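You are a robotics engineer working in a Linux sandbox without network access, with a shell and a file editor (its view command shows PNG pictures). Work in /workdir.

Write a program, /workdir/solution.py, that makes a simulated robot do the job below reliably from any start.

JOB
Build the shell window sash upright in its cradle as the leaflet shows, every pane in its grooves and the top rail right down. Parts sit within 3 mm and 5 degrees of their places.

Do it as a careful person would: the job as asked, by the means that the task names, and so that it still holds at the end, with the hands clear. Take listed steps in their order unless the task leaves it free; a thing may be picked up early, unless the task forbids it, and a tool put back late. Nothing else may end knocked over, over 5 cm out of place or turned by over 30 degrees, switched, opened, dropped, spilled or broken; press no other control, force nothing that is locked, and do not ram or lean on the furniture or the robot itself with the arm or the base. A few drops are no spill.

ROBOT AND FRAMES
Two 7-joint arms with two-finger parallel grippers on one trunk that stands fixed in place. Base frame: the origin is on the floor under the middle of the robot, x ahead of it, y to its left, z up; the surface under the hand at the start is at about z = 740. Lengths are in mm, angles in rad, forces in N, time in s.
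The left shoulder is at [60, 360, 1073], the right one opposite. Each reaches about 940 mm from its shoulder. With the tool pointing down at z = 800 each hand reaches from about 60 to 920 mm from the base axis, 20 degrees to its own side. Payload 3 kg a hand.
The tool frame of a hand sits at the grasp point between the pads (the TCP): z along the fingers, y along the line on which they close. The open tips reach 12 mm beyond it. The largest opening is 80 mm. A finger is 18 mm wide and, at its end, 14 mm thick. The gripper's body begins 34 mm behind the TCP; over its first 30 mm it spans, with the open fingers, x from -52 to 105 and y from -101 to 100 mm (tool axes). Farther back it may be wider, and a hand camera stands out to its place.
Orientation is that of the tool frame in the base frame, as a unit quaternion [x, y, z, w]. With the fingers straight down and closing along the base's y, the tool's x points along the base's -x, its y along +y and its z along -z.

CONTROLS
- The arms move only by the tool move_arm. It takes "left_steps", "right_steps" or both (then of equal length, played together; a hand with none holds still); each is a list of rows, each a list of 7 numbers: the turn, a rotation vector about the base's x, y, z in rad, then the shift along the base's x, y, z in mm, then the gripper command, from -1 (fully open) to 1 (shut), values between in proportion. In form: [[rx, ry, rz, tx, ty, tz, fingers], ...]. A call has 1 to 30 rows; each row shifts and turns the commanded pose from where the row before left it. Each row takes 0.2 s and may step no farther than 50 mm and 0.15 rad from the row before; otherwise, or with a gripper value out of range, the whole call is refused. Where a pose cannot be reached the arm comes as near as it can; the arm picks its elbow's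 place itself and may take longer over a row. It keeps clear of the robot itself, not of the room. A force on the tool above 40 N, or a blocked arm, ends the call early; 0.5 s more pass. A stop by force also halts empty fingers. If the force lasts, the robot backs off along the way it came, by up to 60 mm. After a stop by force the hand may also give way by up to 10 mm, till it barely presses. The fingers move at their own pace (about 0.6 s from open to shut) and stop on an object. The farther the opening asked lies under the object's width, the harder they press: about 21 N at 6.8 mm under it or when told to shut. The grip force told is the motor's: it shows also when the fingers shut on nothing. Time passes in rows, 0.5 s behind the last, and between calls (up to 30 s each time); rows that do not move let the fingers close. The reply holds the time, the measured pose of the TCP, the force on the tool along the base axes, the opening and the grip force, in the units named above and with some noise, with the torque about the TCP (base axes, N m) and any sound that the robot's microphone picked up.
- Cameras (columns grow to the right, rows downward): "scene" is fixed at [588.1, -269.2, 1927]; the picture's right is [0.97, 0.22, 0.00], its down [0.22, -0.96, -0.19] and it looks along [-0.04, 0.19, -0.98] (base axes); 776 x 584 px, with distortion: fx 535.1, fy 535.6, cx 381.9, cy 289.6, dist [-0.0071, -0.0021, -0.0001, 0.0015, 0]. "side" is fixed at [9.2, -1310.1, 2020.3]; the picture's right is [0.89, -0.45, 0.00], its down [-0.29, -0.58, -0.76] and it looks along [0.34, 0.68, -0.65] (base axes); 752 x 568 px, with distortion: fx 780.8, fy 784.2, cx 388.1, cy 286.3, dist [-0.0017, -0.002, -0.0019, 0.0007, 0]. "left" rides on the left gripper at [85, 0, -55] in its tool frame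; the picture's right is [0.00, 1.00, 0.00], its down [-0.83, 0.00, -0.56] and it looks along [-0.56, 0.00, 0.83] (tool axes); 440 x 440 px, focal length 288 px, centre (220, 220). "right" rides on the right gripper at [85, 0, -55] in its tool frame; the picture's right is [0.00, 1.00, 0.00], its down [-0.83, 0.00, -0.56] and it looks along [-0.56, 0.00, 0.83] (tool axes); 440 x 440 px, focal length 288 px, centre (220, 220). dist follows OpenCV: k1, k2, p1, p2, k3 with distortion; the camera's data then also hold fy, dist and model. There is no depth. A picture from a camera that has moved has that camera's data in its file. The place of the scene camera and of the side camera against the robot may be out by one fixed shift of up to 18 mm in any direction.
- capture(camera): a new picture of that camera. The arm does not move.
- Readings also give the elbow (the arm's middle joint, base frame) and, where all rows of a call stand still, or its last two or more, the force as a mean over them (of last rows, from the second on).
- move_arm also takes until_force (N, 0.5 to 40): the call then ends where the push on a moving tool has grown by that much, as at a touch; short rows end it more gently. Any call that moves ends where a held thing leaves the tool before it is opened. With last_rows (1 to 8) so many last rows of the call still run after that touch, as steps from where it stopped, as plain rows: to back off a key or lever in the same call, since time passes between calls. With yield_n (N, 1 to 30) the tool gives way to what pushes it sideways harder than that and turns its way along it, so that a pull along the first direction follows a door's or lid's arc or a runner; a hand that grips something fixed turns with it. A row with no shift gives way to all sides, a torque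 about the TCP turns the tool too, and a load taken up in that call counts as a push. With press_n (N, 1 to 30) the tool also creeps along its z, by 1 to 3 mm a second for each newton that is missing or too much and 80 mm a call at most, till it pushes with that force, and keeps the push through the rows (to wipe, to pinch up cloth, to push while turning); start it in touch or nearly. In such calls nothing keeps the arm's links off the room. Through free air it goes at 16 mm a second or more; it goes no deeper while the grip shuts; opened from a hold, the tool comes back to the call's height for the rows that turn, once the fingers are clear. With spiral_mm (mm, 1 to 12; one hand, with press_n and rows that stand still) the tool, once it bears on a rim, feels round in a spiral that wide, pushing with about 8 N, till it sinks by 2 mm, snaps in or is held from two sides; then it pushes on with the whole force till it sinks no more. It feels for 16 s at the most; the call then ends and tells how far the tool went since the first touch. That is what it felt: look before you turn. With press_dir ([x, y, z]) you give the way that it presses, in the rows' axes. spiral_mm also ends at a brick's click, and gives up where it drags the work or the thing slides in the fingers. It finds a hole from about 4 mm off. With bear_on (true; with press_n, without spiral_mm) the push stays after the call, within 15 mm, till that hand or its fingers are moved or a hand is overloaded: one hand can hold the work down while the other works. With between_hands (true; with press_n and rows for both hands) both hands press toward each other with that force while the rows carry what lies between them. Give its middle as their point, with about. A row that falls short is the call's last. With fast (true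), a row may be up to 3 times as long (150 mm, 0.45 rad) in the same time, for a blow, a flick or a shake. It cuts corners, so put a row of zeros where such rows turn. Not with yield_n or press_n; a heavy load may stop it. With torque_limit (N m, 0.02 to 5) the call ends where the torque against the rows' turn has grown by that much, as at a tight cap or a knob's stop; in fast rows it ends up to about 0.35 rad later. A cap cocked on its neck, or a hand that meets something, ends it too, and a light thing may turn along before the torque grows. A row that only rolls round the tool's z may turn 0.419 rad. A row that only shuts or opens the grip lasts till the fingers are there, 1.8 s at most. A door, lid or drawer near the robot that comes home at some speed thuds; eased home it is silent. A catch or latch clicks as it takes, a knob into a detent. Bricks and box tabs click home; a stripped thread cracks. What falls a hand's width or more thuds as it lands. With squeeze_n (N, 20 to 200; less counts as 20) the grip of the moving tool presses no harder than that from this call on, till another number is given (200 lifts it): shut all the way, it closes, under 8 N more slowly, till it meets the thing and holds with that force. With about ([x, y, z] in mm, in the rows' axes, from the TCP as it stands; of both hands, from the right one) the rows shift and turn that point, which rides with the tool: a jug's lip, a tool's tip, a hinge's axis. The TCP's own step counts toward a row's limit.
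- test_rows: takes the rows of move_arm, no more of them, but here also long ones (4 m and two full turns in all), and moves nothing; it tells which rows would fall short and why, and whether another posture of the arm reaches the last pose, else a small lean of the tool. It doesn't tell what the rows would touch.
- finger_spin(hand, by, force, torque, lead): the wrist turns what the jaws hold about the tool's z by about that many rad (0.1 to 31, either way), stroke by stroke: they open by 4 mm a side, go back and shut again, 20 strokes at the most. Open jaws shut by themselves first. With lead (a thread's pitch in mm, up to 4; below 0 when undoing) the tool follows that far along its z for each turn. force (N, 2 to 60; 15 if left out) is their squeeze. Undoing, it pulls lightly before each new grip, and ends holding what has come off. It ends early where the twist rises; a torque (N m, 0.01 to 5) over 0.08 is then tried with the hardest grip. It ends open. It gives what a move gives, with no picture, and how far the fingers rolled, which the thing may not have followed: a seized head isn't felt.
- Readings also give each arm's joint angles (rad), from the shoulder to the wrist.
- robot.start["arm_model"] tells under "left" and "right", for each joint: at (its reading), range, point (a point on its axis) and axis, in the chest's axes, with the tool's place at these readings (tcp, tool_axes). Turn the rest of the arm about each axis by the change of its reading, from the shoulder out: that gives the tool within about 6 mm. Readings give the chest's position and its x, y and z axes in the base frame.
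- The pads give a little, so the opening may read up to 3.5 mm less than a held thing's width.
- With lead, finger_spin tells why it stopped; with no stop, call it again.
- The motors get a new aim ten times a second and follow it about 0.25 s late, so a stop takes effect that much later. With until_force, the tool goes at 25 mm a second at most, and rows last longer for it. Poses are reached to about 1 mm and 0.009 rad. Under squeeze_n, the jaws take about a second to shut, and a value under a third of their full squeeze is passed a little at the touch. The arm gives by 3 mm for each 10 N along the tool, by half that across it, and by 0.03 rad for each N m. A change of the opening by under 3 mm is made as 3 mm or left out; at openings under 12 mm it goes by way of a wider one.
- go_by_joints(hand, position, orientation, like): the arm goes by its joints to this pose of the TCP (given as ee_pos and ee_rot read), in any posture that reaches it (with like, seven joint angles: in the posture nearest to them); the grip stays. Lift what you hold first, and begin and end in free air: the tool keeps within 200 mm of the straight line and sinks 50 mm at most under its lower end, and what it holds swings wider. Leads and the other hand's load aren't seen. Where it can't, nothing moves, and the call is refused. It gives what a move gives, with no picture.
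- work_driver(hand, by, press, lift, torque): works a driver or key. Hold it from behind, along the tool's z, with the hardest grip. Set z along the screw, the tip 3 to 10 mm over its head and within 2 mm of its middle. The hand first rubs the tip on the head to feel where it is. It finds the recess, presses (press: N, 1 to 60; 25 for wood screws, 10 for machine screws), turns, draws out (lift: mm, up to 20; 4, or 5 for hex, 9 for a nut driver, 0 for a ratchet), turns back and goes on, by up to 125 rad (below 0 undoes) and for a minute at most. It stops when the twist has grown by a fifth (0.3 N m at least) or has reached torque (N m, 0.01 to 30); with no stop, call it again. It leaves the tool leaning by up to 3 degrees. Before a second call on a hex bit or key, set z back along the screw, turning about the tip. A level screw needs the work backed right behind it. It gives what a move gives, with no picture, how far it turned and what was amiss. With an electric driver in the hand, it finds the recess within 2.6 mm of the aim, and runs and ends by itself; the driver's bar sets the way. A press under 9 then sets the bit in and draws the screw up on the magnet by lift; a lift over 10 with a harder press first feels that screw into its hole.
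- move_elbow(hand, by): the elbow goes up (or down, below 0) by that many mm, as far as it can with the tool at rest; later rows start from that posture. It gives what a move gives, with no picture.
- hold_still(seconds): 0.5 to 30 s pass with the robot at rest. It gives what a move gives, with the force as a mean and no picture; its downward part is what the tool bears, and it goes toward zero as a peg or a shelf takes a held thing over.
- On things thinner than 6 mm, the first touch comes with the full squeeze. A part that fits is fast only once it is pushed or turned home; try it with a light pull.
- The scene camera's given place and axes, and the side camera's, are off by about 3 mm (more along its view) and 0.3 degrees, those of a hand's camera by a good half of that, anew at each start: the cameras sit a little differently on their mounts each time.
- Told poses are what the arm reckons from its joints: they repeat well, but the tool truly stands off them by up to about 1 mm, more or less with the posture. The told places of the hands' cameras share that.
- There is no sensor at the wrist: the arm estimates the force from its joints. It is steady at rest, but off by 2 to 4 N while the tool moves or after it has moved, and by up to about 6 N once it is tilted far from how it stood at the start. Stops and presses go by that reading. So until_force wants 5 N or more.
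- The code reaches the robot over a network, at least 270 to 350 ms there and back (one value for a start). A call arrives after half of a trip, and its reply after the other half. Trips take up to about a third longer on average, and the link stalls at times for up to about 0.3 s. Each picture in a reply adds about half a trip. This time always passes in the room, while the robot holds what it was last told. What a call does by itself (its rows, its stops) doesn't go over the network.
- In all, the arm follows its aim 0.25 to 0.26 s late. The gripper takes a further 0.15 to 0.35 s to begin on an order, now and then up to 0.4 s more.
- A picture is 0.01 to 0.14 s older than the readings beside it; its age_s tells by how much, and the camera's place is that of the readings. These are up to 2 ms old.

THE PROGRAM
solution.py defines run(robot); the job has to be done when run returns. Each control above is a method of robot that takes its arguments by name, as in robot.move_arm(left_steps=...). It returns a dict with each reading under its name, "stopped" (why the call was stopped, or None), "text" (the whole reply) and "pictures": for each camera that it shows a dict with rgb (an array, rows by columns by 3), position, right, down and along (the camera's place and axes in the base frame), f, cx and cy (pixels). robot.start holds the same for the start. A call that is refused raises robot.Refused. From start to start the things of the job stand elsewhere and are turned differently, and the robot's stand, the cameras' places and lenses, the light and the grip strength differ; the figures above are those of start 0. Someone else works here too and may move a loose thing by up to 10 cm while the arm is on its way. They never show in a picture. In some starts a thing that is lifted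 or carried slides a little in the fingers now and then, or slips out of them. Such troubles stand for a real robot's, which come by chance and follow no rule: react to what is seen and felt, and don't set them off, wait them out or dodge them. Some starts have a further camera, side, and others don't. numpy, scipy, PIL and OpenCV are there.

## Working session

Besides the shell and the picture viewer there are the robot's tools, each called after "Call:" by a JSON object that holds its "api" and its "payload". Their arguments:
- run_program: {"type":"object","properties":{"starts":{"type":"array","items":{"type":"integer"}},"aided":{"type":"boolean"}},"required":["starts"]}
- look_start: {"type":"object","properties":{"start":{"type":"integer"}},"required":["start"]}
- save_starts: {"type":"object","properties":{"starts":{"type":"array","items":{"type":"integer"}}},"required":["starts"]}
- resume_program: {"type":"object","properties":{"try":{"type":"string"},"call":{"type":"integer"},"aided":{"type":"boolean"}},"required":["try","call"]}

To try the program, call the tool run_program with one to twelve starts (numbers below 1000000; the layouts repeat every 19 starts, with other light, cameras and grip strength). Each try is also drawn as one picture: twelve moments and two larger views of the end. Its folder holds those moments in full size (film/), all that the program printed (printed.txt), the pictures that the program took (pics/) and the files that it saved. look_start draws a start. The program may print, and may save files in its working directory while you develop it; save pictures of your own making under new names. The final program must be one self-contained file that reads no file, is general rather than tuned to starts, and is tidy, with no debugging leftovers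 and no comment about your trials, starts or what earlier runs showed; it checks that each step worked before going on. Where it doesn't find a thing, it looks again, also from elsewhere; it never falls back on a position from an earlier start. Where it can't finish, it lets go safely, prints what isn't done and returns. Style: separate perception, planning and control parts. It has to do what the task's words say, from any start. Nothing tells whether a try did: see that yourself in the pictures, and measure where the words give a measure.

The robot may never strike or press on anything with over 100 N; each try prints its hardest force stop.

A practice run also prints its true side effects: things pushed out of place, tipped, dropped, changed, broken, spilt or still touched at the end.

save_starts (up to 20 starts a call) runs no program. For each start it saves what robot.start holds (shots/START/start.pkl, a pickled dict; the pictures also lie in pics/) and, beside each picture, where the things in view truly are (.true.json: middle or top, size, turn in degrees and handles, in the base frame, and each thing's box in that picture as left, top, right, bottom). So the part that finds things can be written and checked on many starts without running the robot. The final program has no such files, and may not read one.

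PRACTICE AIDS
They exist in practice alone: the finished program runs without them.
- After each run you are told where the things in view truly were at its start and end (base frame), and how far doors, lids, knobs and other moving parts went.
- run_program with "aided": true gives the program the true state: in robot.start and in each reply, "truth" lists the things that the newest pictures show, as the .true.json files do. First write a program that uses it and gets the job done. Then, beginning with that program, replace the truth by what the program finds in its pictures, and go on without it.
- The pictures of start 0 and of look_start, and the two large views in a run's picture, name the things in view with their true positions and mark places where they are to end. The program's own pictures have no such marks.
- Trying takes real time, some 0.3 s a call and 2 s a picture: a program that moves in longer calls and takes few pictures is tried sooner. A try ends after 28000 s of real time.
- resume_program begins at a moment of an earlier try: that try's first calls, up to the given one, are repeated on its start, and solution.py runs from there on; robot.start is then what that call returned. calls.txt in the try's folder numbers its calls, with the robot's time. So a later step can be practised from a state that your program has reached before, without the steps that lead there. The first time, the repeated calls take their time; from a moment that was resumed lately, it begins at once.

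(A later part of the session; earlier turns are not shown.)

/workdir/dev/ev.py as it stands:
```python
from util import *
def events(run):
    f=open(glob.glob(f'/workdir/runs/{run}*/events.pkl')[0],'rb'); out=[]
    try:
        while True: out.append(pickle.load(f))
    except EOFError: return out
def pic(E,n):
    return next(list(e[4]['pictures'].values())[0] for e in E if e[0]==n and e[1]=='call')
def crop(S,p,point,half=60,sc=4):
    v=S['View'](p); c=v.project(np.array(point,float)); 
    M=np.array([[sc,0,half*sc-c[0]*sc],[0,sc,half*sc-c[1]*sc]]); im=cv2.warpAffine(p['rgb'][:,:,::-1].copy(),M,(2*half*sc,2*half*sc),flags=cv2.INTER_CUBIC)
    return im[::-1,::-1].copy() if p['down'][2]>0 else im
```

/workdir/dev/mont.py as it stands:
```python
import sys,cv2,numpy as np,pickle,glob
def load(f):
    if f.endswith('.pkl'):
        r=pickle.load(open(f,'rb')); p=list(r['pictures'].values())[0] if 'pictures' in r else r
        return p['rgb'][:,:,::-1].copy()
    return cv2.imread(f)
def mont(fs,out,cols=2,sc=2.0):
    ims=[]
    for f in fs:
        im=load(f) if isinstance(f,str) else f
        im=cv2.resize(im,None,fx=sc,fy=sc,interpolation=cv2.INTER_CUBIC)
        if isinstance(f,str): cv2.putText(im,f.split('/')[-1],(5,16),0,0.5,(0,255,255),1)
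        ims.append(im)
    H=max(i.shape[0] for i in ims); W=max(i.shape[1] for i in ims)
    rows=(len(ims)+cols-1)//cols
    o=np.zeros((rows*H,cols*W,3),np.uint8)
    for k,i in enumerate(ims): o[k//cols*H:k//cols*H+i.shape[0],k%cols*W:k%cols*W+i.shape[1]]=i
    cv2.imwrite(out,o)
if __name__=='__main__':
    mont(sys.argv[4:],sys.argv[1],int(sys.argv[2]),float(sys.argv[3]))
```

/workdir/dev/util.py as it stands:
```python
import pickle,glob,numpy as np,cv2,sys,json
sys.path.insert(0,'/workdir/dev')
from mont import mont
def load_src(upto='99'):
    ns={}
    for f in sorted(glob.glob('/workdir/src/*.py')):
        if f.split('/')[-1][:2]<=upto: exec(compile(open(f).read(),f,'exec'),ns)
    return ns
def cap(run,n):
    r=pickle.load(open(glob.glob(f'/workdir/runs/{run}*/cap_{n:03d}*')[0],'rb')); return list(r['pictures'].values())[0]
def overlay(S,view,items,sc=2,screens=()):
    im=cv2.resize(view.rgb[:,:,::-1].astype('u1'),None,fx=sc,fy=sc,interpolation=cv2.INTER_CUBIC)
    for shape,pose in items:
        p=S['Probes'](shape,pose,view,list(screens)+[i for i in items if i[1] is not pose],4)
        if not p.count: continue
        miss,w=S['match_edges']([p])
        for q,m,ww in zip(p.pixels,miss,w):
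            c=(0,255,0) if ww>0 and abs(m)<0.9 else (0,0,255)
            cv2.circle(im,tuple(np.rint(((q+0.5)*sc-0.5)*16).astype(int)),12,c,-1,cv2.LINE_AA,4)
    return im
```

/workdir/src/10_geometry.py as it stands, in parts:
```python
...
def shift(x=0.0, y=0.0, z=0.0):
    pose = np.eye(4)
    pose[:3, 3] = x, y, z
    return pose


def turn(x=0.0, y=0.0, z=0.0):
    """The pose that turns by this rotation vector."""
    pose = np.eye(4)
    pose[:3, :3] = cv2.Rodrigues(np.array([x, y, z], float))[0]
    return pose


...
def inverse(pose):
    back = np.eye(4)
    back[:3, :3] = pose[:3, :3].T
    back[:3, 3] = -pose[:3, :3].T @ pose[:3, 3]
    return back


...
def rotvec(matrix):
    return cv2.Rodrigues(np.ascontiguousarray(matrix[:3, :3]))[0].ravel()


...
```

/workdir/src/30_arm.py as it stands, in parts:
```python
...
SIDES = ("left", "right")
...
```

View /workdir/v/a.png

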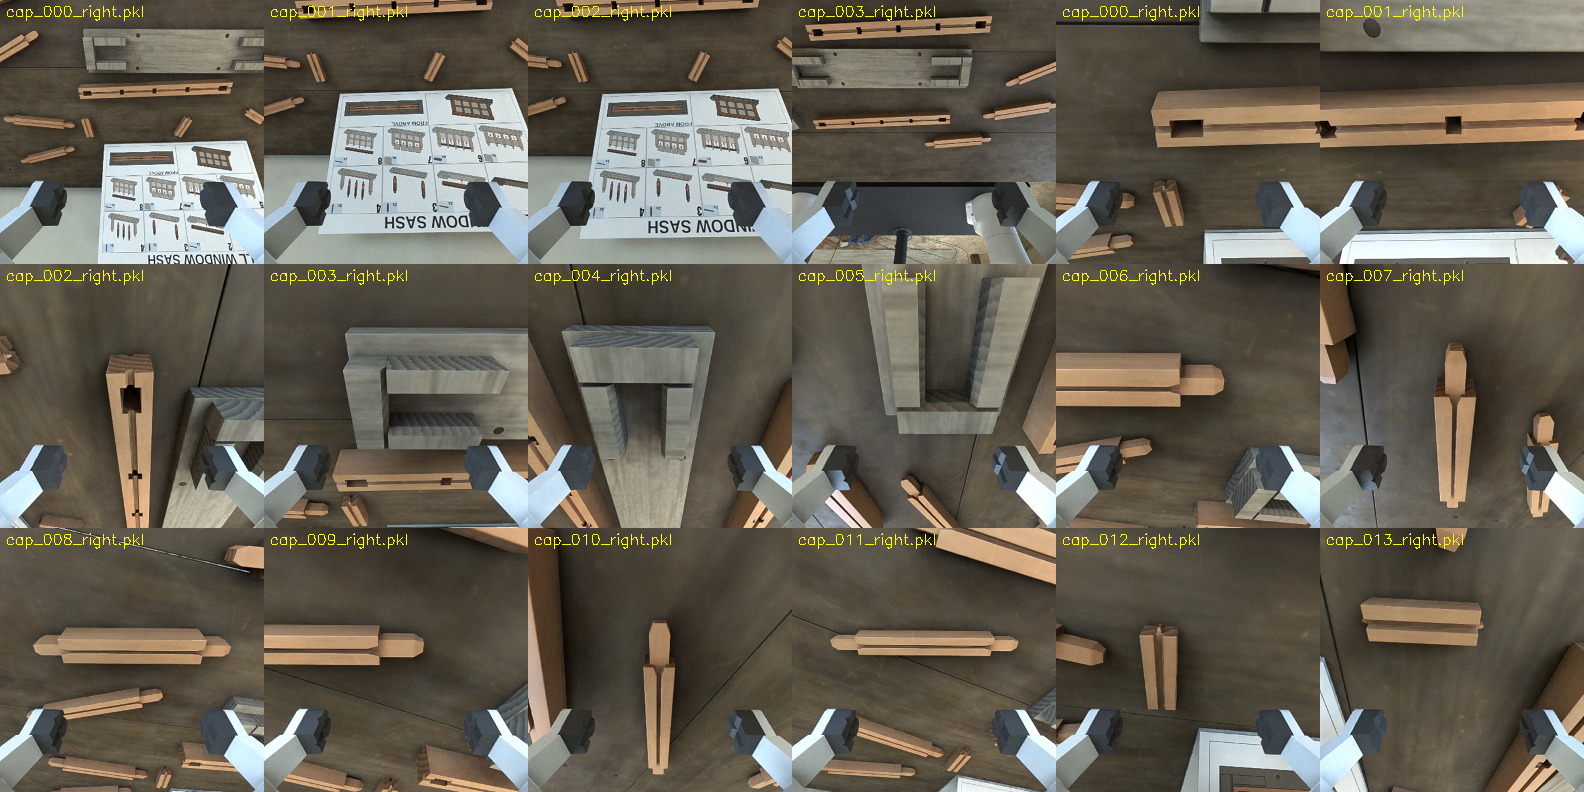

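```bash
cd /workdir/dev && python - <<'E'
from util import *
from mont import load
a=load('../runs/003_start0/cap_002_right.pkl')[130:250,160:280]
b=load('../runs/003_start0/cap_012_right.pkl')[140:260,150:270]
c=load('../runs/003_start0/cap_007_right.pkl')[120:240,160:280]
d=load('../runs/002_start0/cap_001_right.pkl')[::-1,::-1][40:300,0:360]
mont([cv2.resize(x,None,fx=5,fy=5,interpolation=cv2.INTER_CUBIC) for x in (a,b,c)],'../v/b.png',3,1)
cv2.imwrite('../v/c.png',cv2.resize(d,None,fx=4,fy=4,interpolation=cv2.INTER_CUBIC))
E
```

```text
(no output)
```

View /workdir/v/b.png

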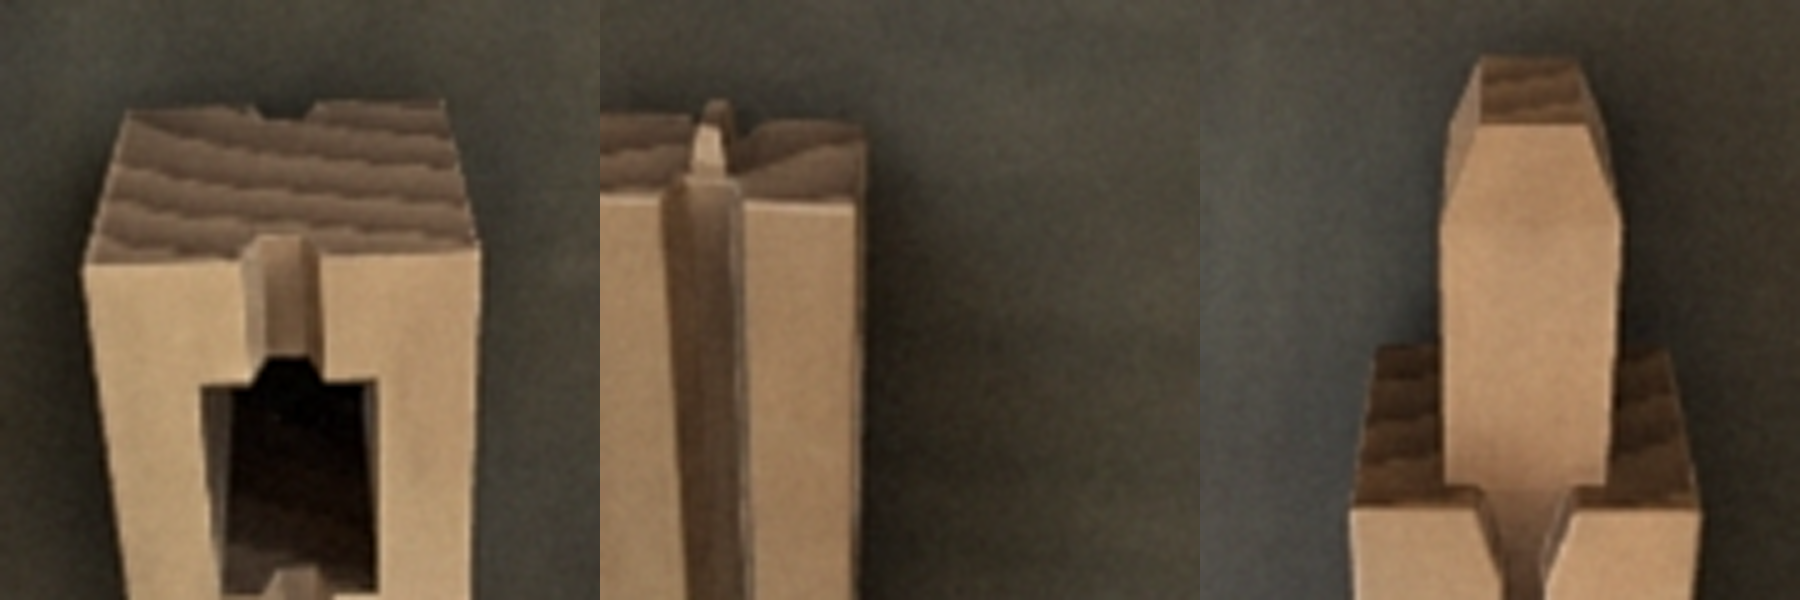

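View /workdir/v/c.png

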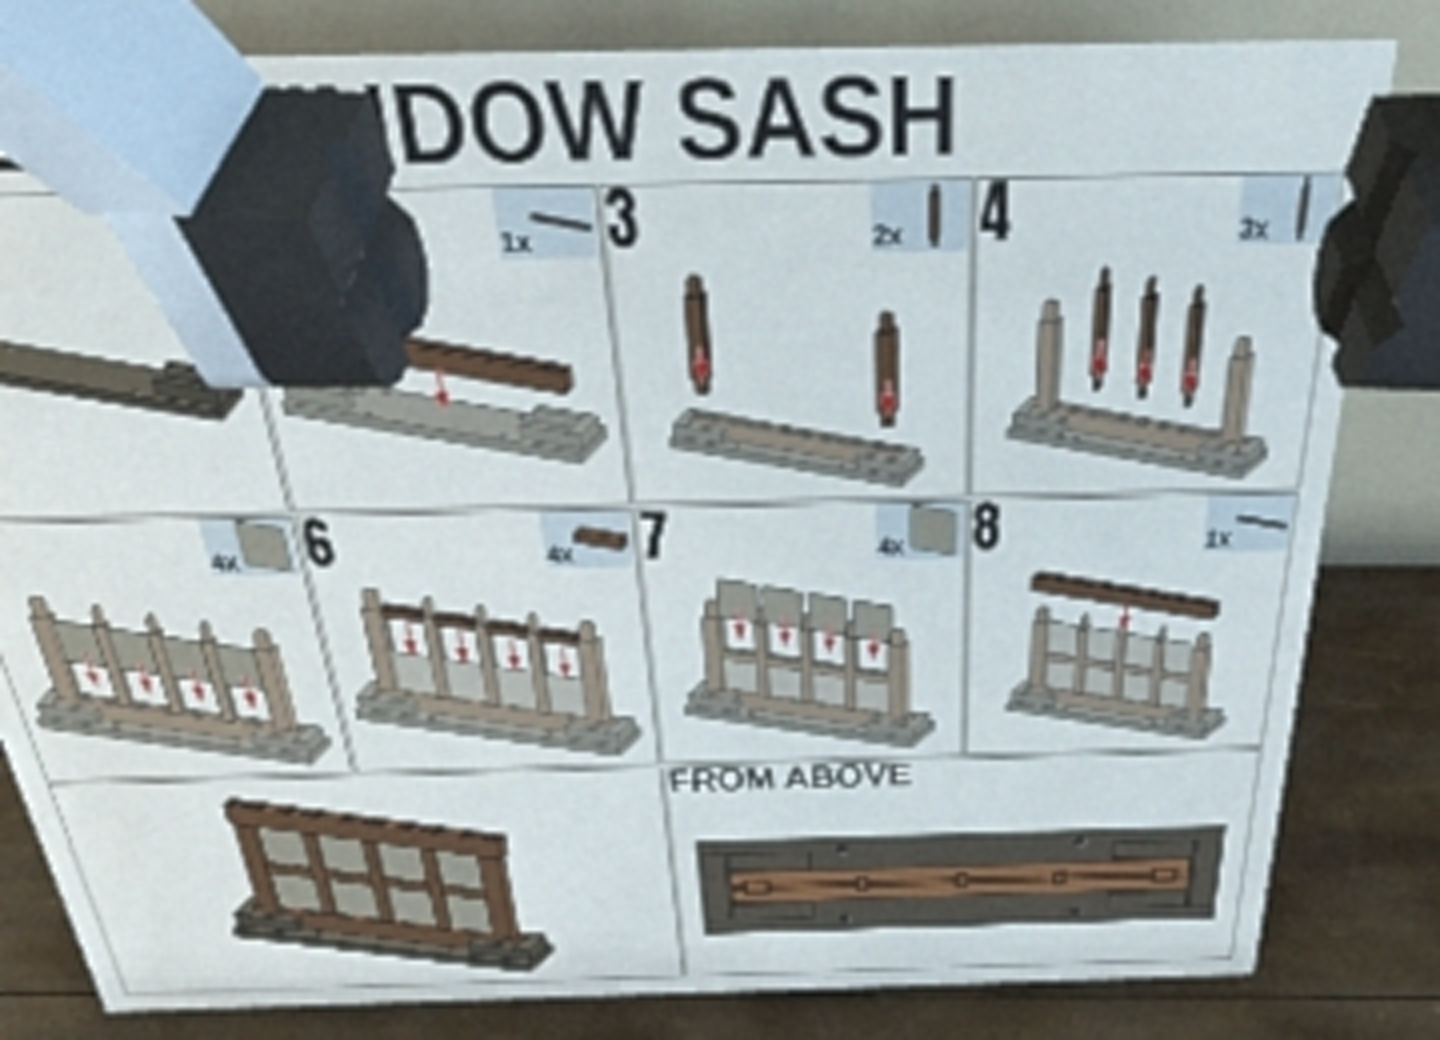

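```bash
cd /workdir/dev && cat > c1.py <<'E'
from ev import *
S=load_src(); globals().update(S)
np.set_printoptions(precision=2,suppress=True,linewidth=200)
E=events(sys.argv[1])
def pose(r,s):
    p=shift(*r[s+'_ee_pos']); p[:3,:3]=Rotation.from_quat(r[s+'_ee_rot']).as_matrix(); return p
st=E[0][2]; cmd={s:pose(st,s) for s in SIDES}; last={s:pose(st,s) for s in SIDES}; t=0
for e in E:
    if e[1]!='call' or e[2]=='capture': continue
    n,_,name,k,r=e
    for s in SIDES:
        if s+'_steps' in k:
            c=cmd[s].copy(); m=last[s].copy()
            for row in k[s+'_steps']:
                for q in (c,m):
                    q[:3,:3]=turn(*row[:3])[:3,:3]@q[:3,:3]; q[:3,3]+=row[3:6]
            cmd[s]=c; p=pose(r,s)
            if int(sys.argv[2])<=n<=int(sys.argv[3]): print(n,s[0],len(k[s+'_steps']),f"{r['time']-t:.1f}s",'vs cmd',(p-c)[:3,3],np.degrees(rotvec(p@inverse(c))),'vs meas',(p-m)[:3,3],np.degrees(rotvec(p@inverse(m))))
            if r['stopped']: cmd[s]=p
        elif k.get('hand')==s: cmd[s]=pose(r,s)
        last[s]=pose(r,s)
    t=r['time']
E
python c1.py 007 17 100
```

```text
17 r 29 13.6s vs cmd [-0.96  1.19 -1.09] [-0.12  0.09 -0.03] vs meas [-0.94 -0.21 -0.69] [ 0.08  0.08 -0.23]
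19 r 2 2.0s vs cmd [-0.67  1.91 -1.57] [-0.01  0.17 -0.27] vs meas [ 0.29  0.72 -0.48] [ 0.11  0.08 -0.24]
20 r 8 2.4s vs cmd [-0.58  1.93 -1.24] [0.09 0.25 0.06] vs meas [0.09 0.02 0.32] [0.11 0.08 0.33]
21 r 1 1.0s vs cmd [-0.69  1.85 -0.92] [ 0.04  0.01 -0.1 ] vs meas [-0.11 -0.08  0.32] [-0.05 -0.24 -0.16]
22 r 1 1.1s vs cmd [-0.81  1.68 -0.69] [-0.01 -0.07 -0.25] vs meas [-0.11 -0.18  0.22] [-0.05 -0.08 -0.16]
23 r 2 1.3s vs cmd [-0.72  1.4  -1.47] [ 0.01  0.09 -0.09] vs meas [ 0.09 -0.28 -0.78] [0.03 0.16 0.17]
24 r 1 1.4s vs cmd [-0.32  1.6  -0.47] [ 0.18 -0.07 -0.09] vs meas [0.4 0.2 1. ] [ 0.16 -0.16 -0.  ]
25 r 11 3.1s vs cmd [-0.6   1.62 -0.58] [ 0.17  0.09 -0.1 ] vs meas [-0.29  0.02 -0.11] [-0.    0.16 -0.01]
26 l 23 5.5s vs cmd [ 1.2  -0.77 -0.91] [-0.1   0.14 -0.14] vs meas [ 0.11 -0.77 -0.06] [-0.24 -0.09 -0.01]
29 r 1 2.5s vs cmd [-0.69  1.51 -0.8 ] [-0.03  0.09  0.16] vs meas [-0.09 -0.01 -0.22] [-0.21 -0.16  0.26]
30 r 1 1.1s vs cmd [-0.38  0.6  -0.52] [ 0.16  0.17 -0.06] vs meas [ 0.31 -0.91  0.28] [ 0.2   0.08 -0.23]
31 r 1 1.1s vs cmd [-0.67  2.18 -1.24] [ 0.28  0.17 -0.13] vs meas [-0.29  1.59 -0.72] [ 0.12 -0.   -0.06]
32 r 6 2.0s vs cmd [-0.76  1.77  0.43] [ 0.15 -0.07 -0.19] vs meas [-0.09 -0.41  1.68] [-0.13 -0.24 -0.06]
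33 r 1 2.3s vs cmd [-1.06  1.77  0.33] [ 0.07  0.01 -0.19] vs meas [-0.3  0.  -0.1] [-0.08  0.08 -0.  ]
34 r 4 1.7s vs cmd [-1.26  1.77 -0.77] [ 0.07  0.01 -0.19] vs meas [-0.2  0.  -1.1] [0. 0. 0.]
36 l 23 6.5s vs cmd [ 1.3  -0.57 -0.91] [0.02 0.26 0.05] vs meas [ 0.   0.  -0.2] [0.23 0.23 0.11]
37 r 4 1.6s vs cmd [-1.27  0.83 -1.71] [ 0.23 -0.01  0.14] vs meas [-0.01 -0.55 -0.84] [ 0.16 -0.01  0.33]
39 r 2 2.0s vs cmd [-0.69  0.63 -0.78] [ 0.08  0.16 -0.12] vs meas [ 0.59 -0.19  0.93] [-0.15  0.17 -0.26]
40 r 8 2.4s vs cmd [-1.    1.14 -0.54] [ 0.09  0.15 -0.06] vs meas [-0.31  0.51  0.23] [ 0.01 -0.    0.06]
41 r 1 1.1s vs cmd [-1.22  1.65 -0.41] [0.1  0.15 0.01] vs meas [-0.21  0.51  0.13] [ 0.01 -0.    0.06]
42 r 1 1.0s vs cmd [-1.43  0.75 -0.17] [0.1  0.15 0.07] vs meas [-0.21 -0.89  0.23] [ 0.01 -0.    0.06]
43 r 1 1.1s vs cmd [-0.95  0.66 -0.84] [0.11 0.14 0.14] vs meas [ 0.49 -0.09 -0.67] [ 0.01 -0.    0.06]
44 r 2 1.3s vs cmd [-0.86  1.07 -0.31] [0.11 0.14 0.2 ] vs meas [0.09 0.41 0.53] [ 0.01 -0.    0.06]
45 r 1 1.4s vs cmd [-1.06  1.07 -0.41] [ 0.11  0.14 -0.12] vs meas [-0.2  0.  -0.1] [ 0.    0.   -0.32]
46 r 20 4.9s vs cmd [-0.81  0.91 -1.15] [ 0.18  0.07 -0.12] vs meas [ 0.26 -0.16 -0.74] [ 0.08 -0.08  0.  ]
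47 r 2 1.2s vs cmd [-0.45  0.65 -0.99] [ 0.26 -0.18 -0.12] vs meas [ 0.36 -0.26  0.16] [ 0.08 -0.24 -0.  ]
48 r 6 2.0s vs cmd [-0.79  0.49  0.27] [ 0.18  0.07 -0.21] vs meas [-0.34 -0.16  1.26] [-0.08  0.24 -0.08]
49 r 1 1.5s vs cmd [-0.69  0.59 -0.83] [ 0.18  0.07 -0.21] vs meas [ 0.1  0.1 -1.1] [0. 0. 0.]
50 r 4 1.7s vs cmd [-1.14  0.63 -0.88] [0.18 0.07 0.2 ] vs meas [-0.44  0.04 -0.04] [ 0.  -0.   0.4]
51 r 30 7.3s vs cmd [-2.44  1.23 -1.28] [ 0.18 -0.06  0.2 ] vs meas [-1.3  0.6 -0.4] [ 0.11  0.11 -0.  ]
52 r 1 1.2s vs cmd [-2.24  1.13 -0.88] [ 0.18 -0.06  0.2 ] vs meas [ 0.2 -0.1  0.4] [0. 0. 0.]
54 l 25 5.9s vs cmd [ 0.34 -0.56 -0.21] [ 0.42  0.13 -0.24] vs meas [-0.96 -0.19  0.5 ] [ 0.17  0.16 -0.28]
56 l 3 2.0s vs cmd [0.6  0.04 0.06] [ 0.26  0.14 -0.27] vs meas [0.26 0.61 0.27] [-0.16  0.   -0.03]
57 l 8 2.4s vs cmd [ 0.76 -0.55  0.53] [0.01 0.06 0.18] vs meas [ 0.16 -0.59  0.47] [-0.25 -0.08  0.45]
58 l 1 1.1s vs cmd [ 0.23 -0.14 -0.21] [-0.24 -0.02  0.15] vs meas [-0.54  0.41 -0.73] [-0.25 -0.08 -0.03]
59 l 1 1.0s vs cmd [ 0.29 -0.14 -0.24] [ 0.41 -0.02  0.03] vs meas [ 0.06  0.01 -0.03] [ 0.65 -0.01 -0.11]
60 l 1 1.1s vs cmd [0.65 0.17 0.03] [ 0.16 -0.1  -0.08] vs meas [0.36 0.31 0.27] [-0.25 -0.08 -0.11]
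61 l 2 1.3s vs cmd [ 0.71 -0.02 -0.41] [-0.08 -0.18 -0.2 ] vs meas [ 0.06 -0.19 -0.43] [-0.25 -0.08 -0.11]
62 l 1 1.9s vs cmd [ 0.61 -0.22 -0.61] [ 0.08 -0.18 -0.2 ] vs meas [-0.1 -0.2 -0.2] [ 0.16 -0.    0.  ]
63 l 19 4.7s vs cmd [-0.13 -0.38 -0.81] [ 0.15 -0.1  -0.02] vs meas [-0.74 -0.16 -0.2 ] [0.21 0.09 0.18]
64 l 2 1.3s vs cmd [ 0.03 -0.34 -0.11] [ 0.13 -0.35 -0.35] vs meas [0.16 0.04 0.7 ] [-0.02 -0.26 -0.33]
65 l 6 2.0s vs cmd [ 0.38 -0.1  -0.21] [-0.21 -0.12 -0.07] vs meas [ 0.36  0.24 -0.1 ] [-0.34  0.23  0.28]
66 l 1 1.3s vs cmd [ 0.28  0.   -0.21] [-0.05  0.07 -0.07] vs meas [-0.1  0.1  0. ] [ 0.17  0.19 -0.  ]
67 l 4 1.7s vs cmd [ 0.44 -0.25 -0.61] [0.1  0.01 0.21] vs meas [ 0.16 -0.26 -0.4 ] [ 0.15 -0.06  0.28]
68 l 23 5.6s vs cmd [ 1.13 -0.43 -0.74] [ 0.04 -0.04  0.18] vs meas [ 0.69 -0.17 -0.13] [ 0.15 -0.03 -0.03]
70 l 2 1.8s vs cmd [ 1.07 -0.58  0.34] [ 0.18 -0.07  0.21] vs meas [-0.05 -0.16  1.08] [ 0.14 -0.03  0.03]
71 l 8 2.4s vs cmd [ 1.62 -0.44 -0.78] [ 0.32 -0.1   0.24] vs meas [ 0.55  0.14 -1.12] [ 0.14 -0.03  0.03]
72 l 1 1.1s vs cmd [ 1.07  0.1  -0.4 ] [-0.12 -0.24  0.06] vs meas [-0.55  0.54  0.38] [-0.44 -0.14 -0.18]
73 l 1 1.1s vs cmd [ 1.52 -0.16 -1.22] [-0.09  0.14  0.  ] vs meas [ 0.45 -0.26 -0.82] [ 0.03  0.38 -0.06]
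74 l 1 1.0s vs cmd [ 1.67 -0.52 -0.64] [-0.11 -0.27 -0.13] vs meas [ 0.15 -0.36  0.58] [-0.03 -0.4  -0.13]
75 l 2 1.3s vs cmd [ 1.02 -0.37 -0.36] [ 0.24 -0.24 -0.28] vs meas [-0.65  0.14  0.28] [ 0.36  0.02 -0.14]
76 l 1 2.0s vs cmd [ 1.22 -0.17 -0.06] [-0.   -0.18 -0.26] vs meas [0.2 0.2 0.3] [-0.25  0.07  0.02]
77 l 30 6.9s vs cmd [ 1.65 -0.92 -1.46] [-0.07  0.03 -0.07] vs meas [ 0.43 -0.74 -1.39] [-0.09  0.28  0.11]
78 l 14 3.6s vs cmd [ 2.12 -0.5  -2.06] [ 0.26 -0.23 -0.27] vs meas [ 0.47  0.42 -0.61] [ 0.33 -0.19 -0.21]
79 r 29 6.7s vs cmd [ 1.45 -1.2   0.61] [ 0.13  0.14 -0.16] vs meas [ 1.45 -1.    0.71] [ 0.22  0.2  -0.12]
82 l 1 2.3s vs cmd [ 2.27 -1.02 -1.93] [ 0.35 -0.15 -0.43] vs meas [ 0.25 -0.62  0.03] [ 0.09  0.08 -0.16]
83 l 1 1.0s vs cmd [ 2.32 -0.05 -1.99] [ 0.45 -0.04 -0.08] vs meas [ 0.05  0.98 -0.07] [0.09 0.11 0.35]
84 l 1 1.1s vs cmd [ 2.67 -0.57 -2.06] [ 0.11 -0.25 -0.29] vs meas [ 0.35 -0.52 -0.07] [-0.34 -0.21 -0.21]
85 l 8 2.4s vs cmd [ 3.12 -0.1  -0.72] [-0.06 -0.25  0.02] vs meas [0.45 0.48 1.33] [-0.16  0.    0.31]
86 l 1 1.9s vs cmd [ 3.12  0.   -0.82] [ 0.02 -0.23 -0.16] vs meas [ 0.   0.1 -0.1] [ 0.07  0.01 -0.18]
87 l 4 1.7s vs cmd [ 2.92  0.3  -1.92] [0.38 0.04 0.07] vs meas [-0.2  0.3 -1.1] [0.36 0.28 0.24]
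89 l 25 6.6s vs cmd [ 2.82 -1.1  -2.12] [-0.2   0.38 -0.26] vs meas [-0.1 -1.4 -0.2] [-0.23  0.   -0.34]
91 r 24 5.7s vs cmd [ 1.26 -1.45  1.38] [-0.11  0.02 -0.11] vs meas [ 0.02 -0.35  0.67] [-0.05  0.01  0.06]
93 r 3 2.1s vs cmd [ 2.07 -1.31  1.25] [-0.2  -0.01 -0.18] vs meas [ 0.8   0.14 -0.12] [-0.09 -0.03 -0.07]
94 r 8 2.4s vs cmd [ 1.97 -2.08  1.13] [-0.28 -0.04 -0.24] vs meas [-0.1  -0.76 -0.12] [-0.09 -0.03 -0.07]
95 r 1 1.2s vs cmd [ 1.77 -1.14  1.11] [-0.34 -0.05 -0.24] vs meas [-0.2   0.94 -0.02] [-0.06 -0.    0.01]
96 r 1 1.0s vs cmd [ 2.37 -1.01  0.98] [-0.4  -0.05 -0.23] vs meas [ 0.6   0.14 -0.12] [-0.06 -0.    0.01]
97 r 1 1.1s vs cmd [ 1.98 -1.57  1.26] [-0.45 -0.05 -0.22] vs meas [-0.4  -0.56  0.28] [-0.06 -0.    0.01]
98 r 2 1.4s vs cmd [ 1.78 -1.03  1.54] [-0.07  0.03 -0.25] vs meas [-0.2   0.54  0.28] [ 0.38  0.07 -0.02]
99 r 1 1.9s vs cmd [ 1.88 -0.93  1.64] [ 0.   -0.05 -0.22] vs meas [0.1 0.1 0.1] [ 0.08 -0.07  0.03]
100 r 23 5.5s vs cmd [ 1.99 -2.2   1.44] [ 0.15  0.02 -0.05] vs meas [ 0.12 -1.27 -0.2 ] [ 0.15 -0.2   0.  ]
```

```bash
cd /workdir/dev && head -c 1500 ../runs/007_start4/calls.txt; cat > c2.py <<'E'
from ev import *
S=load_src(); globals().update(S)
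np.set_printoptions(precision=2,suppress=True,linewidth=200)
E=events(sys.argv[1])
def pose(r,s):
    p=shift(*r[s+'_ee_pos']); p[:3,:3]=Rotation.from_quat(r[s+'_ee_rot']).as_matrix(); return p
import matplotlib
E
python - <<'E'
import sys; sys.path.insert(0,'/workdir/dev')
from ev import *
S=load_src(); globals().update(S)
np.set_printoptions(precision=2,suppress=True,linewidth=200)
E=events('007')
print([e[4]['text'] for e in E if e[1]=='call' and e[0] in (31,200)])
def pose(r,s):
    p=shift(*r[s+'_ee_pos']); p[:3,:3]=Rotation.from_quat(r[s+'_ee_rot']).as_matrix(); return p
st=E[0][2]
for dec in (None,1,2):
  for s in SIDES:
    last=pose(st,s); D=[]; N=[]
    for e in E:
        if e[1]!='call' or e[2]=='capture': continue
        n,_,name,k,r=e; p=pose(r,s)
        if s+'_steps' in k and not r['stopped']:
            m=last.copy()
            for row in k[s+'_steps']:
                m[:3,:3]=turn(*row[:3])[:3,:3]@m[:3,:3]; m[:3,3]+=np.round(row[3:6],dec) if dec else row[3:6]
            D.append(np.r_[(p-m)[:3,3],np.degrees(rotvec(p@inverse(m)))]); N.append(len(k[s+'_steps']))
        last=p
    D=np.array(D); C=D.cumsum(0)
    print(dec,s,'sd',D.std(0),'ac',(D[1:]*D[:-1]).mean(0)/D.var(0)); print('   var at lags',[np.round((C[k:]-C[:-k])[:,:3].std(),2) for k in (1,2,3,5,10,20,40)],[np.round((C[k:]-C[:-k])[:,3:].std(),2) for k in (1,2,3,5,10,20,40)])
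E
```

```text
1 3.7 s move_arm
2 5.3 s go_by_joints
3 7.6 s move_arm
4 8.0 s capture
5 11.0 s move_arm
6 11.3 s capture
7 15.4 s move_arm
8 15.7 s capture
9 18.7 s move_arm
10 19.1 s capture
11 21.7 s move_arm
12 24.8 s move_arm
13 25.1 s capture
14 28.1 s move_arm
15 28.4 s capture
16 33.0 s move_arm
17 46.6 s move_arm
18 46.9 s capture
19 48.6 s move_arm
20 51.0 s move_arm
21 52.0 s move_arm
22 53.1 s move_arm
23 54.4 s move_arm
24 55.8 s move_arm
25 58.9 s move_arm
26 64.4 s move_arm
27 64.8 s capture
28 65.3 s capture
29 66.9 s move_arm
30 68.0 s move_arm
31 69.1 s move_arm
32 71.1 s move_arm
33 73.4 s move_arm
34 75.1 s move_arm
35 75.5 s capture
36 81.6 s move_arm
37 83.2 s move_arm
38 83.6 s capture
39 85.2 s move_arm
40 87.6 s move_arm
41 88.7 s move_arm
42 89.7 s move_arm
43 90.8 s move_arm
44 92.1 s move_arm
45 93.5 s move_arm
46 98.4 s move_arm
47 99.6 s move_arm
48 101.6 s move_arm
49 103.1 s move_arm
50 104.8 s move_arm
51 112.1 s move_arm
52 113.3 s move_arm
53 115.0 s go_by_joints
54 120.9 s move_arm
55 121.2 s capture
56 122.9 s move_arm
57 125.3 s move_arm
58 126.4 s move_arm
59 127.4 s move_arm
60 128.5 s move_arm
61 129.8 s move_arm
62 131.7 s move_arm
63 136.4 s move_arm
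64 137.7 s move_arm
65 139.7 s move_arm
66 141.0 s move_arm
67 142.7 s move_arm
68 148.3 s move_arm
69 148.6 s capture
70 150.1 s move_arm
71 152.5 s move_arm
72 153.6 s move_arm
73 154.7 s move_arm
74 155.7 s move_arm
75 157.0 s move_arm
76 159.0 s move_arm
77 165.9 s move_arm
78 169.5 s move_arm
79 17["time: 69.1\nleft_ee_pos: [488.9, 143.8, 974.3]\nleft_ee_rot: [0.376, 0.909, -0.07, 0.169]\nleft_ft_force: [-1.8, -1.8, -0.3]\nleft_wrist_torque: [0.29, -0.23, -0.17]\nleft_grip_width: 79.9\nleft_grip_force: 0.1\nleft_joint angles: [-0.084, -0.18, 0.59, 2.63, 0.59, 0.358, -0.791]\nleft_elbow: [75.1, 315.0, 1395.8]\nright_ee_pos: [633.0, 1.1, 795.2]\nright_ee_rot: [-0.707, 0.707, 0.002, 0.001]\nright_ft_force: [-1.3, 0.5, -0.7]\nright_wrist_torque: [0.07, -0.12, -0.11]\nright_grip_width: 25.9\nright_grip_force: 27.9\nright_joint angles: [0.443, 0.773, 0.133, 1.672, -0.138, 0.705, -0.927]\nright_elbow: [307.9, -231.1, 1242.3]\nright joints allow a turn about the tool's z of: [3.491, -3.142]\nchest position: [-0.1, -0.2, 1072.9]\nchest axes: [[1.0, 0.0, 0.0], [0.0, 1.0, 0.0], [0.0, 0.0, 1.0]]", "time: 475.7\nleft_ee_pos: [631.8, 113.2, 977.2]\nleft_ee_rot: [0.705, 0.709, 0.005, 0.0]\nleft_ft_force: [-0.5, 0.1, -0.5]\nleft_wrist_torque: [-0.06, -0.05, -0.19]\nleft_grip_width: 0.7\nleft_grip_force: 28.6\nleft_joint angles: [-0.499, 0.557, 1.031, 1.868, -0.567, 1.037, -0.796]\nleft_elbow: [271.9, 395.0, 1319.0]\nright_ee_pos: [553.8, -19.1, 1055.2]\nright_ee_rot: [-0.49, 0.853, 0.092, 0.158]\nright_ft_force: [0.8, 0.5, 0.2]\nright_wrist_torque: [0.05, -0.08, 0.04]\nright_grip_width: 79.9\nright_grip_force: 0.0\nright_joint angles: [-0.021, 0.044, 0.607, 2.173, 0.239, 0.616, -0.635]\nright_elbow: [143.1, -314.9, 1385.8]\nleft joints allow a turn about the tool's z of: [3.142, -3.142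]\nchest position: [-0.1, -0.3, 1072.9]\nchest axes: [[1.0, 0.0, 0.0], [0.0, 1.0, 0.0001], [0.0, -0.0001, 1.0]]\nstopped in row 11 (left hand): the force on the tool changed by as much as was asked; the commanded pose now lies on the row's line, as far along as the tool got"]
None left sd [0.47 0.82 1.28 0.21 0.22 0.18] ac [-0.23 -0.44 -0.4  -0.27 -0.31 -0.32]
   var at lags [np.float64(0.92), np.float64(1.02), np.float64(1.08), np.float64(1.19), np.float64(1.41), np.float64(1.72), np.float64(2.38)] [np.float64(0.21), np.float64(0.24), np.float64(0.25), np.float64(0.28), np.float64(0.32), np.float64(0.37), np.float64(0.48)]
None right sd [0.47 0.53 0.58 0.17 0.17 0.2 ] ac [-0.29 -0.24 -0.29 -0.28 -0.4  -0.39]
   var at lags [np.float64(0.53), np.float64(0.64), np.float64(0.73), np.float64(0.88), np.float64(1.17), np.float64(1.7), np.float64(2.53)] [np.float64(0.18), np.float64(0.2), np.float64(0.22), np.float64(0.24), np.float64(0.3), np.float64(0.4), np.float64(0.5)]
1 left sd [0.38 0.79 1.24 0.21 0.22 0.18] ac [-0.33 -0.42 -0.45 -0.27 -0.31 -0.32]
   var at lags [np.float64(0.88), np.float64(0.94), np.float64(0.97), np.float64(1.02), np.float64(1.11), np.float64(1.2), np.float64(1.63)] [np.float64(0.21), np.float64(0.24), np.float64(0.25), np.float64(0.28), np.float64(0.32), np.float64(0.37), np.float64(0.48)]
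1 right sd [0.37 0.43 0.53 0.17 0.17 0.2 ] ac [-0.46 -0.47 -0.41 -0.28 -0.4  -0.39]
   var at lags [np.float64(0.45), np.float64(0.48), np.float64(0.51), np.float64(0.54), np.float64(0.62), np.float64(0.75), np.float64(0.94)] [np.float64(0.18), np.float64(0.2), np.float64(0.22), np.float64(0.24), np.float64(0.3), np.float64(0.4), np.float64(0.5)]
2 left sd [0.47 0.82 1.28 0.21 0.22 0.18] ac [-0.24 -0.44 -0.4  -0.27 -0.31 -0.32]
   var at lags [np.float64(0.92), np.float64(1.02), np.float64(1.08), np.float64(1.19), np.float64(1.43), np.float64(1.75), np.float64(2.43)] [np.float64(0.21), np.float64(0.24), np.float64(0.25), np.float64(0.28), np.float64(0.32), np.float64(0.37), np.float64(0.48)]
2 right sd [0.47 0.53 0.58 0.17 0.17 0.2 ] ac [-0.29 -0.25 -0.28 -0.28 -0.4  -0.39]
   var at lags [np.float64(0.53), np.float64(0.64), np.float64(0.73), np.float64(0.89), np.float64(1.18), np.float64(1.69), np.float64(2.49)] [np.float64(0.18), np.float64(0.2), np.float64(0.22), np.float64(0.24), np.float64(0.3), np.float64(0.4), np.float64(0.5)]
```

```bash
cd /workdir/dev && rm c2.py; python - <<'E'
import sys; sys.path.insert(0,'/workdir/dev')
from ev import *
S=load_src(); globals().update(S)
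np.set_printoptions(precision=2,suppress=True,linewidth=200)
E=events('007')
def pose(r,s):
    p=shift(*r[s+'_ee_pos']); p[:3,:3]=Rotation.from_quat(r[s+'_ee_rot']).as_matrix(); return p
st=E[0][2]
for dec in (2,3,4):
  for s in SIDES:
    last=pose(st,s); D=[]; N=[]
    for e in E:
        if e[1]!='call' or e[2]=='capture': continue
        n,_,name,k,r=e; p=pose(r,s)
        if s+'_steps' in k and not r['stopped']:
            m=last.copy()
            for row in k[s+'_steps']:
                m[:3,:3]=turn(*np.round(row[:3],dec))[:3,:3]@m[:3,:3]; m[:3,3]+=np.round(row[3:6],1)
            D.append(np.r_[(p-m)[:3,3],np.degrees(rotvec(p@inverse(m)))]); N.append(len(k[s+'_steps']))
        last=p
    D=np.array(D); C=D.cumsum(0)
    print(dec,s,'sd',D.std(0)[3:],[float(np.round((C[k:]-C[:-k])[:,3:].std(),2)) for k in (1,2,3,5,10,20,40)])
print({k:v for k,v in pic(E,196).items() if k!='rgb'})
mont([pic(E,n)['rgb'][::-1,::-1,::-1].copy() for n in (196,243,298,299,321,322)],'../v/a.png',3,1.45)
E
```

```text
2 left sd [0.43 0.71 1.25] [0.87, 1.1, 1.33, 1.72, 2.34, 2.96, 3.72]
2 right sd [0.63 0.62 1.73] [1.12, 1.63, 2.03, 2.69, 3.74, 4.68, 5.53]
3 left sd [0.22 0.24 0.22] [0.23, 0.28, 0.3, 0.35, 0.42, 0.53, 0.6]
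3 right sd [0.18 0.19 0.27] [0.22, 0.27, 0.32, 0.38, 0.51, 0.73, 0.79]
4 left sd [0.21 0.22 0.18] [0.21, 0.24, 0.25, 0.28, 0.32, 0.37, 0.47]
4 right sd [0.17 0.17 0.2 ] [0.18, 0.2, 0.22, 0.24, 0.3, 0.4, 0.52]
{'position': array([ 504.7, -104.6, 1076.6]), 'right': array([-0.86,  0.5 ,  0.  ]), 'down': array([0.29, 0.49, 0.82]), 'along': array([ 0.41,  0.71, -0.57]), 'f': 288.5, 'cx': 220.0, 'cy': 220.0, 'age_s': 0.11}
```

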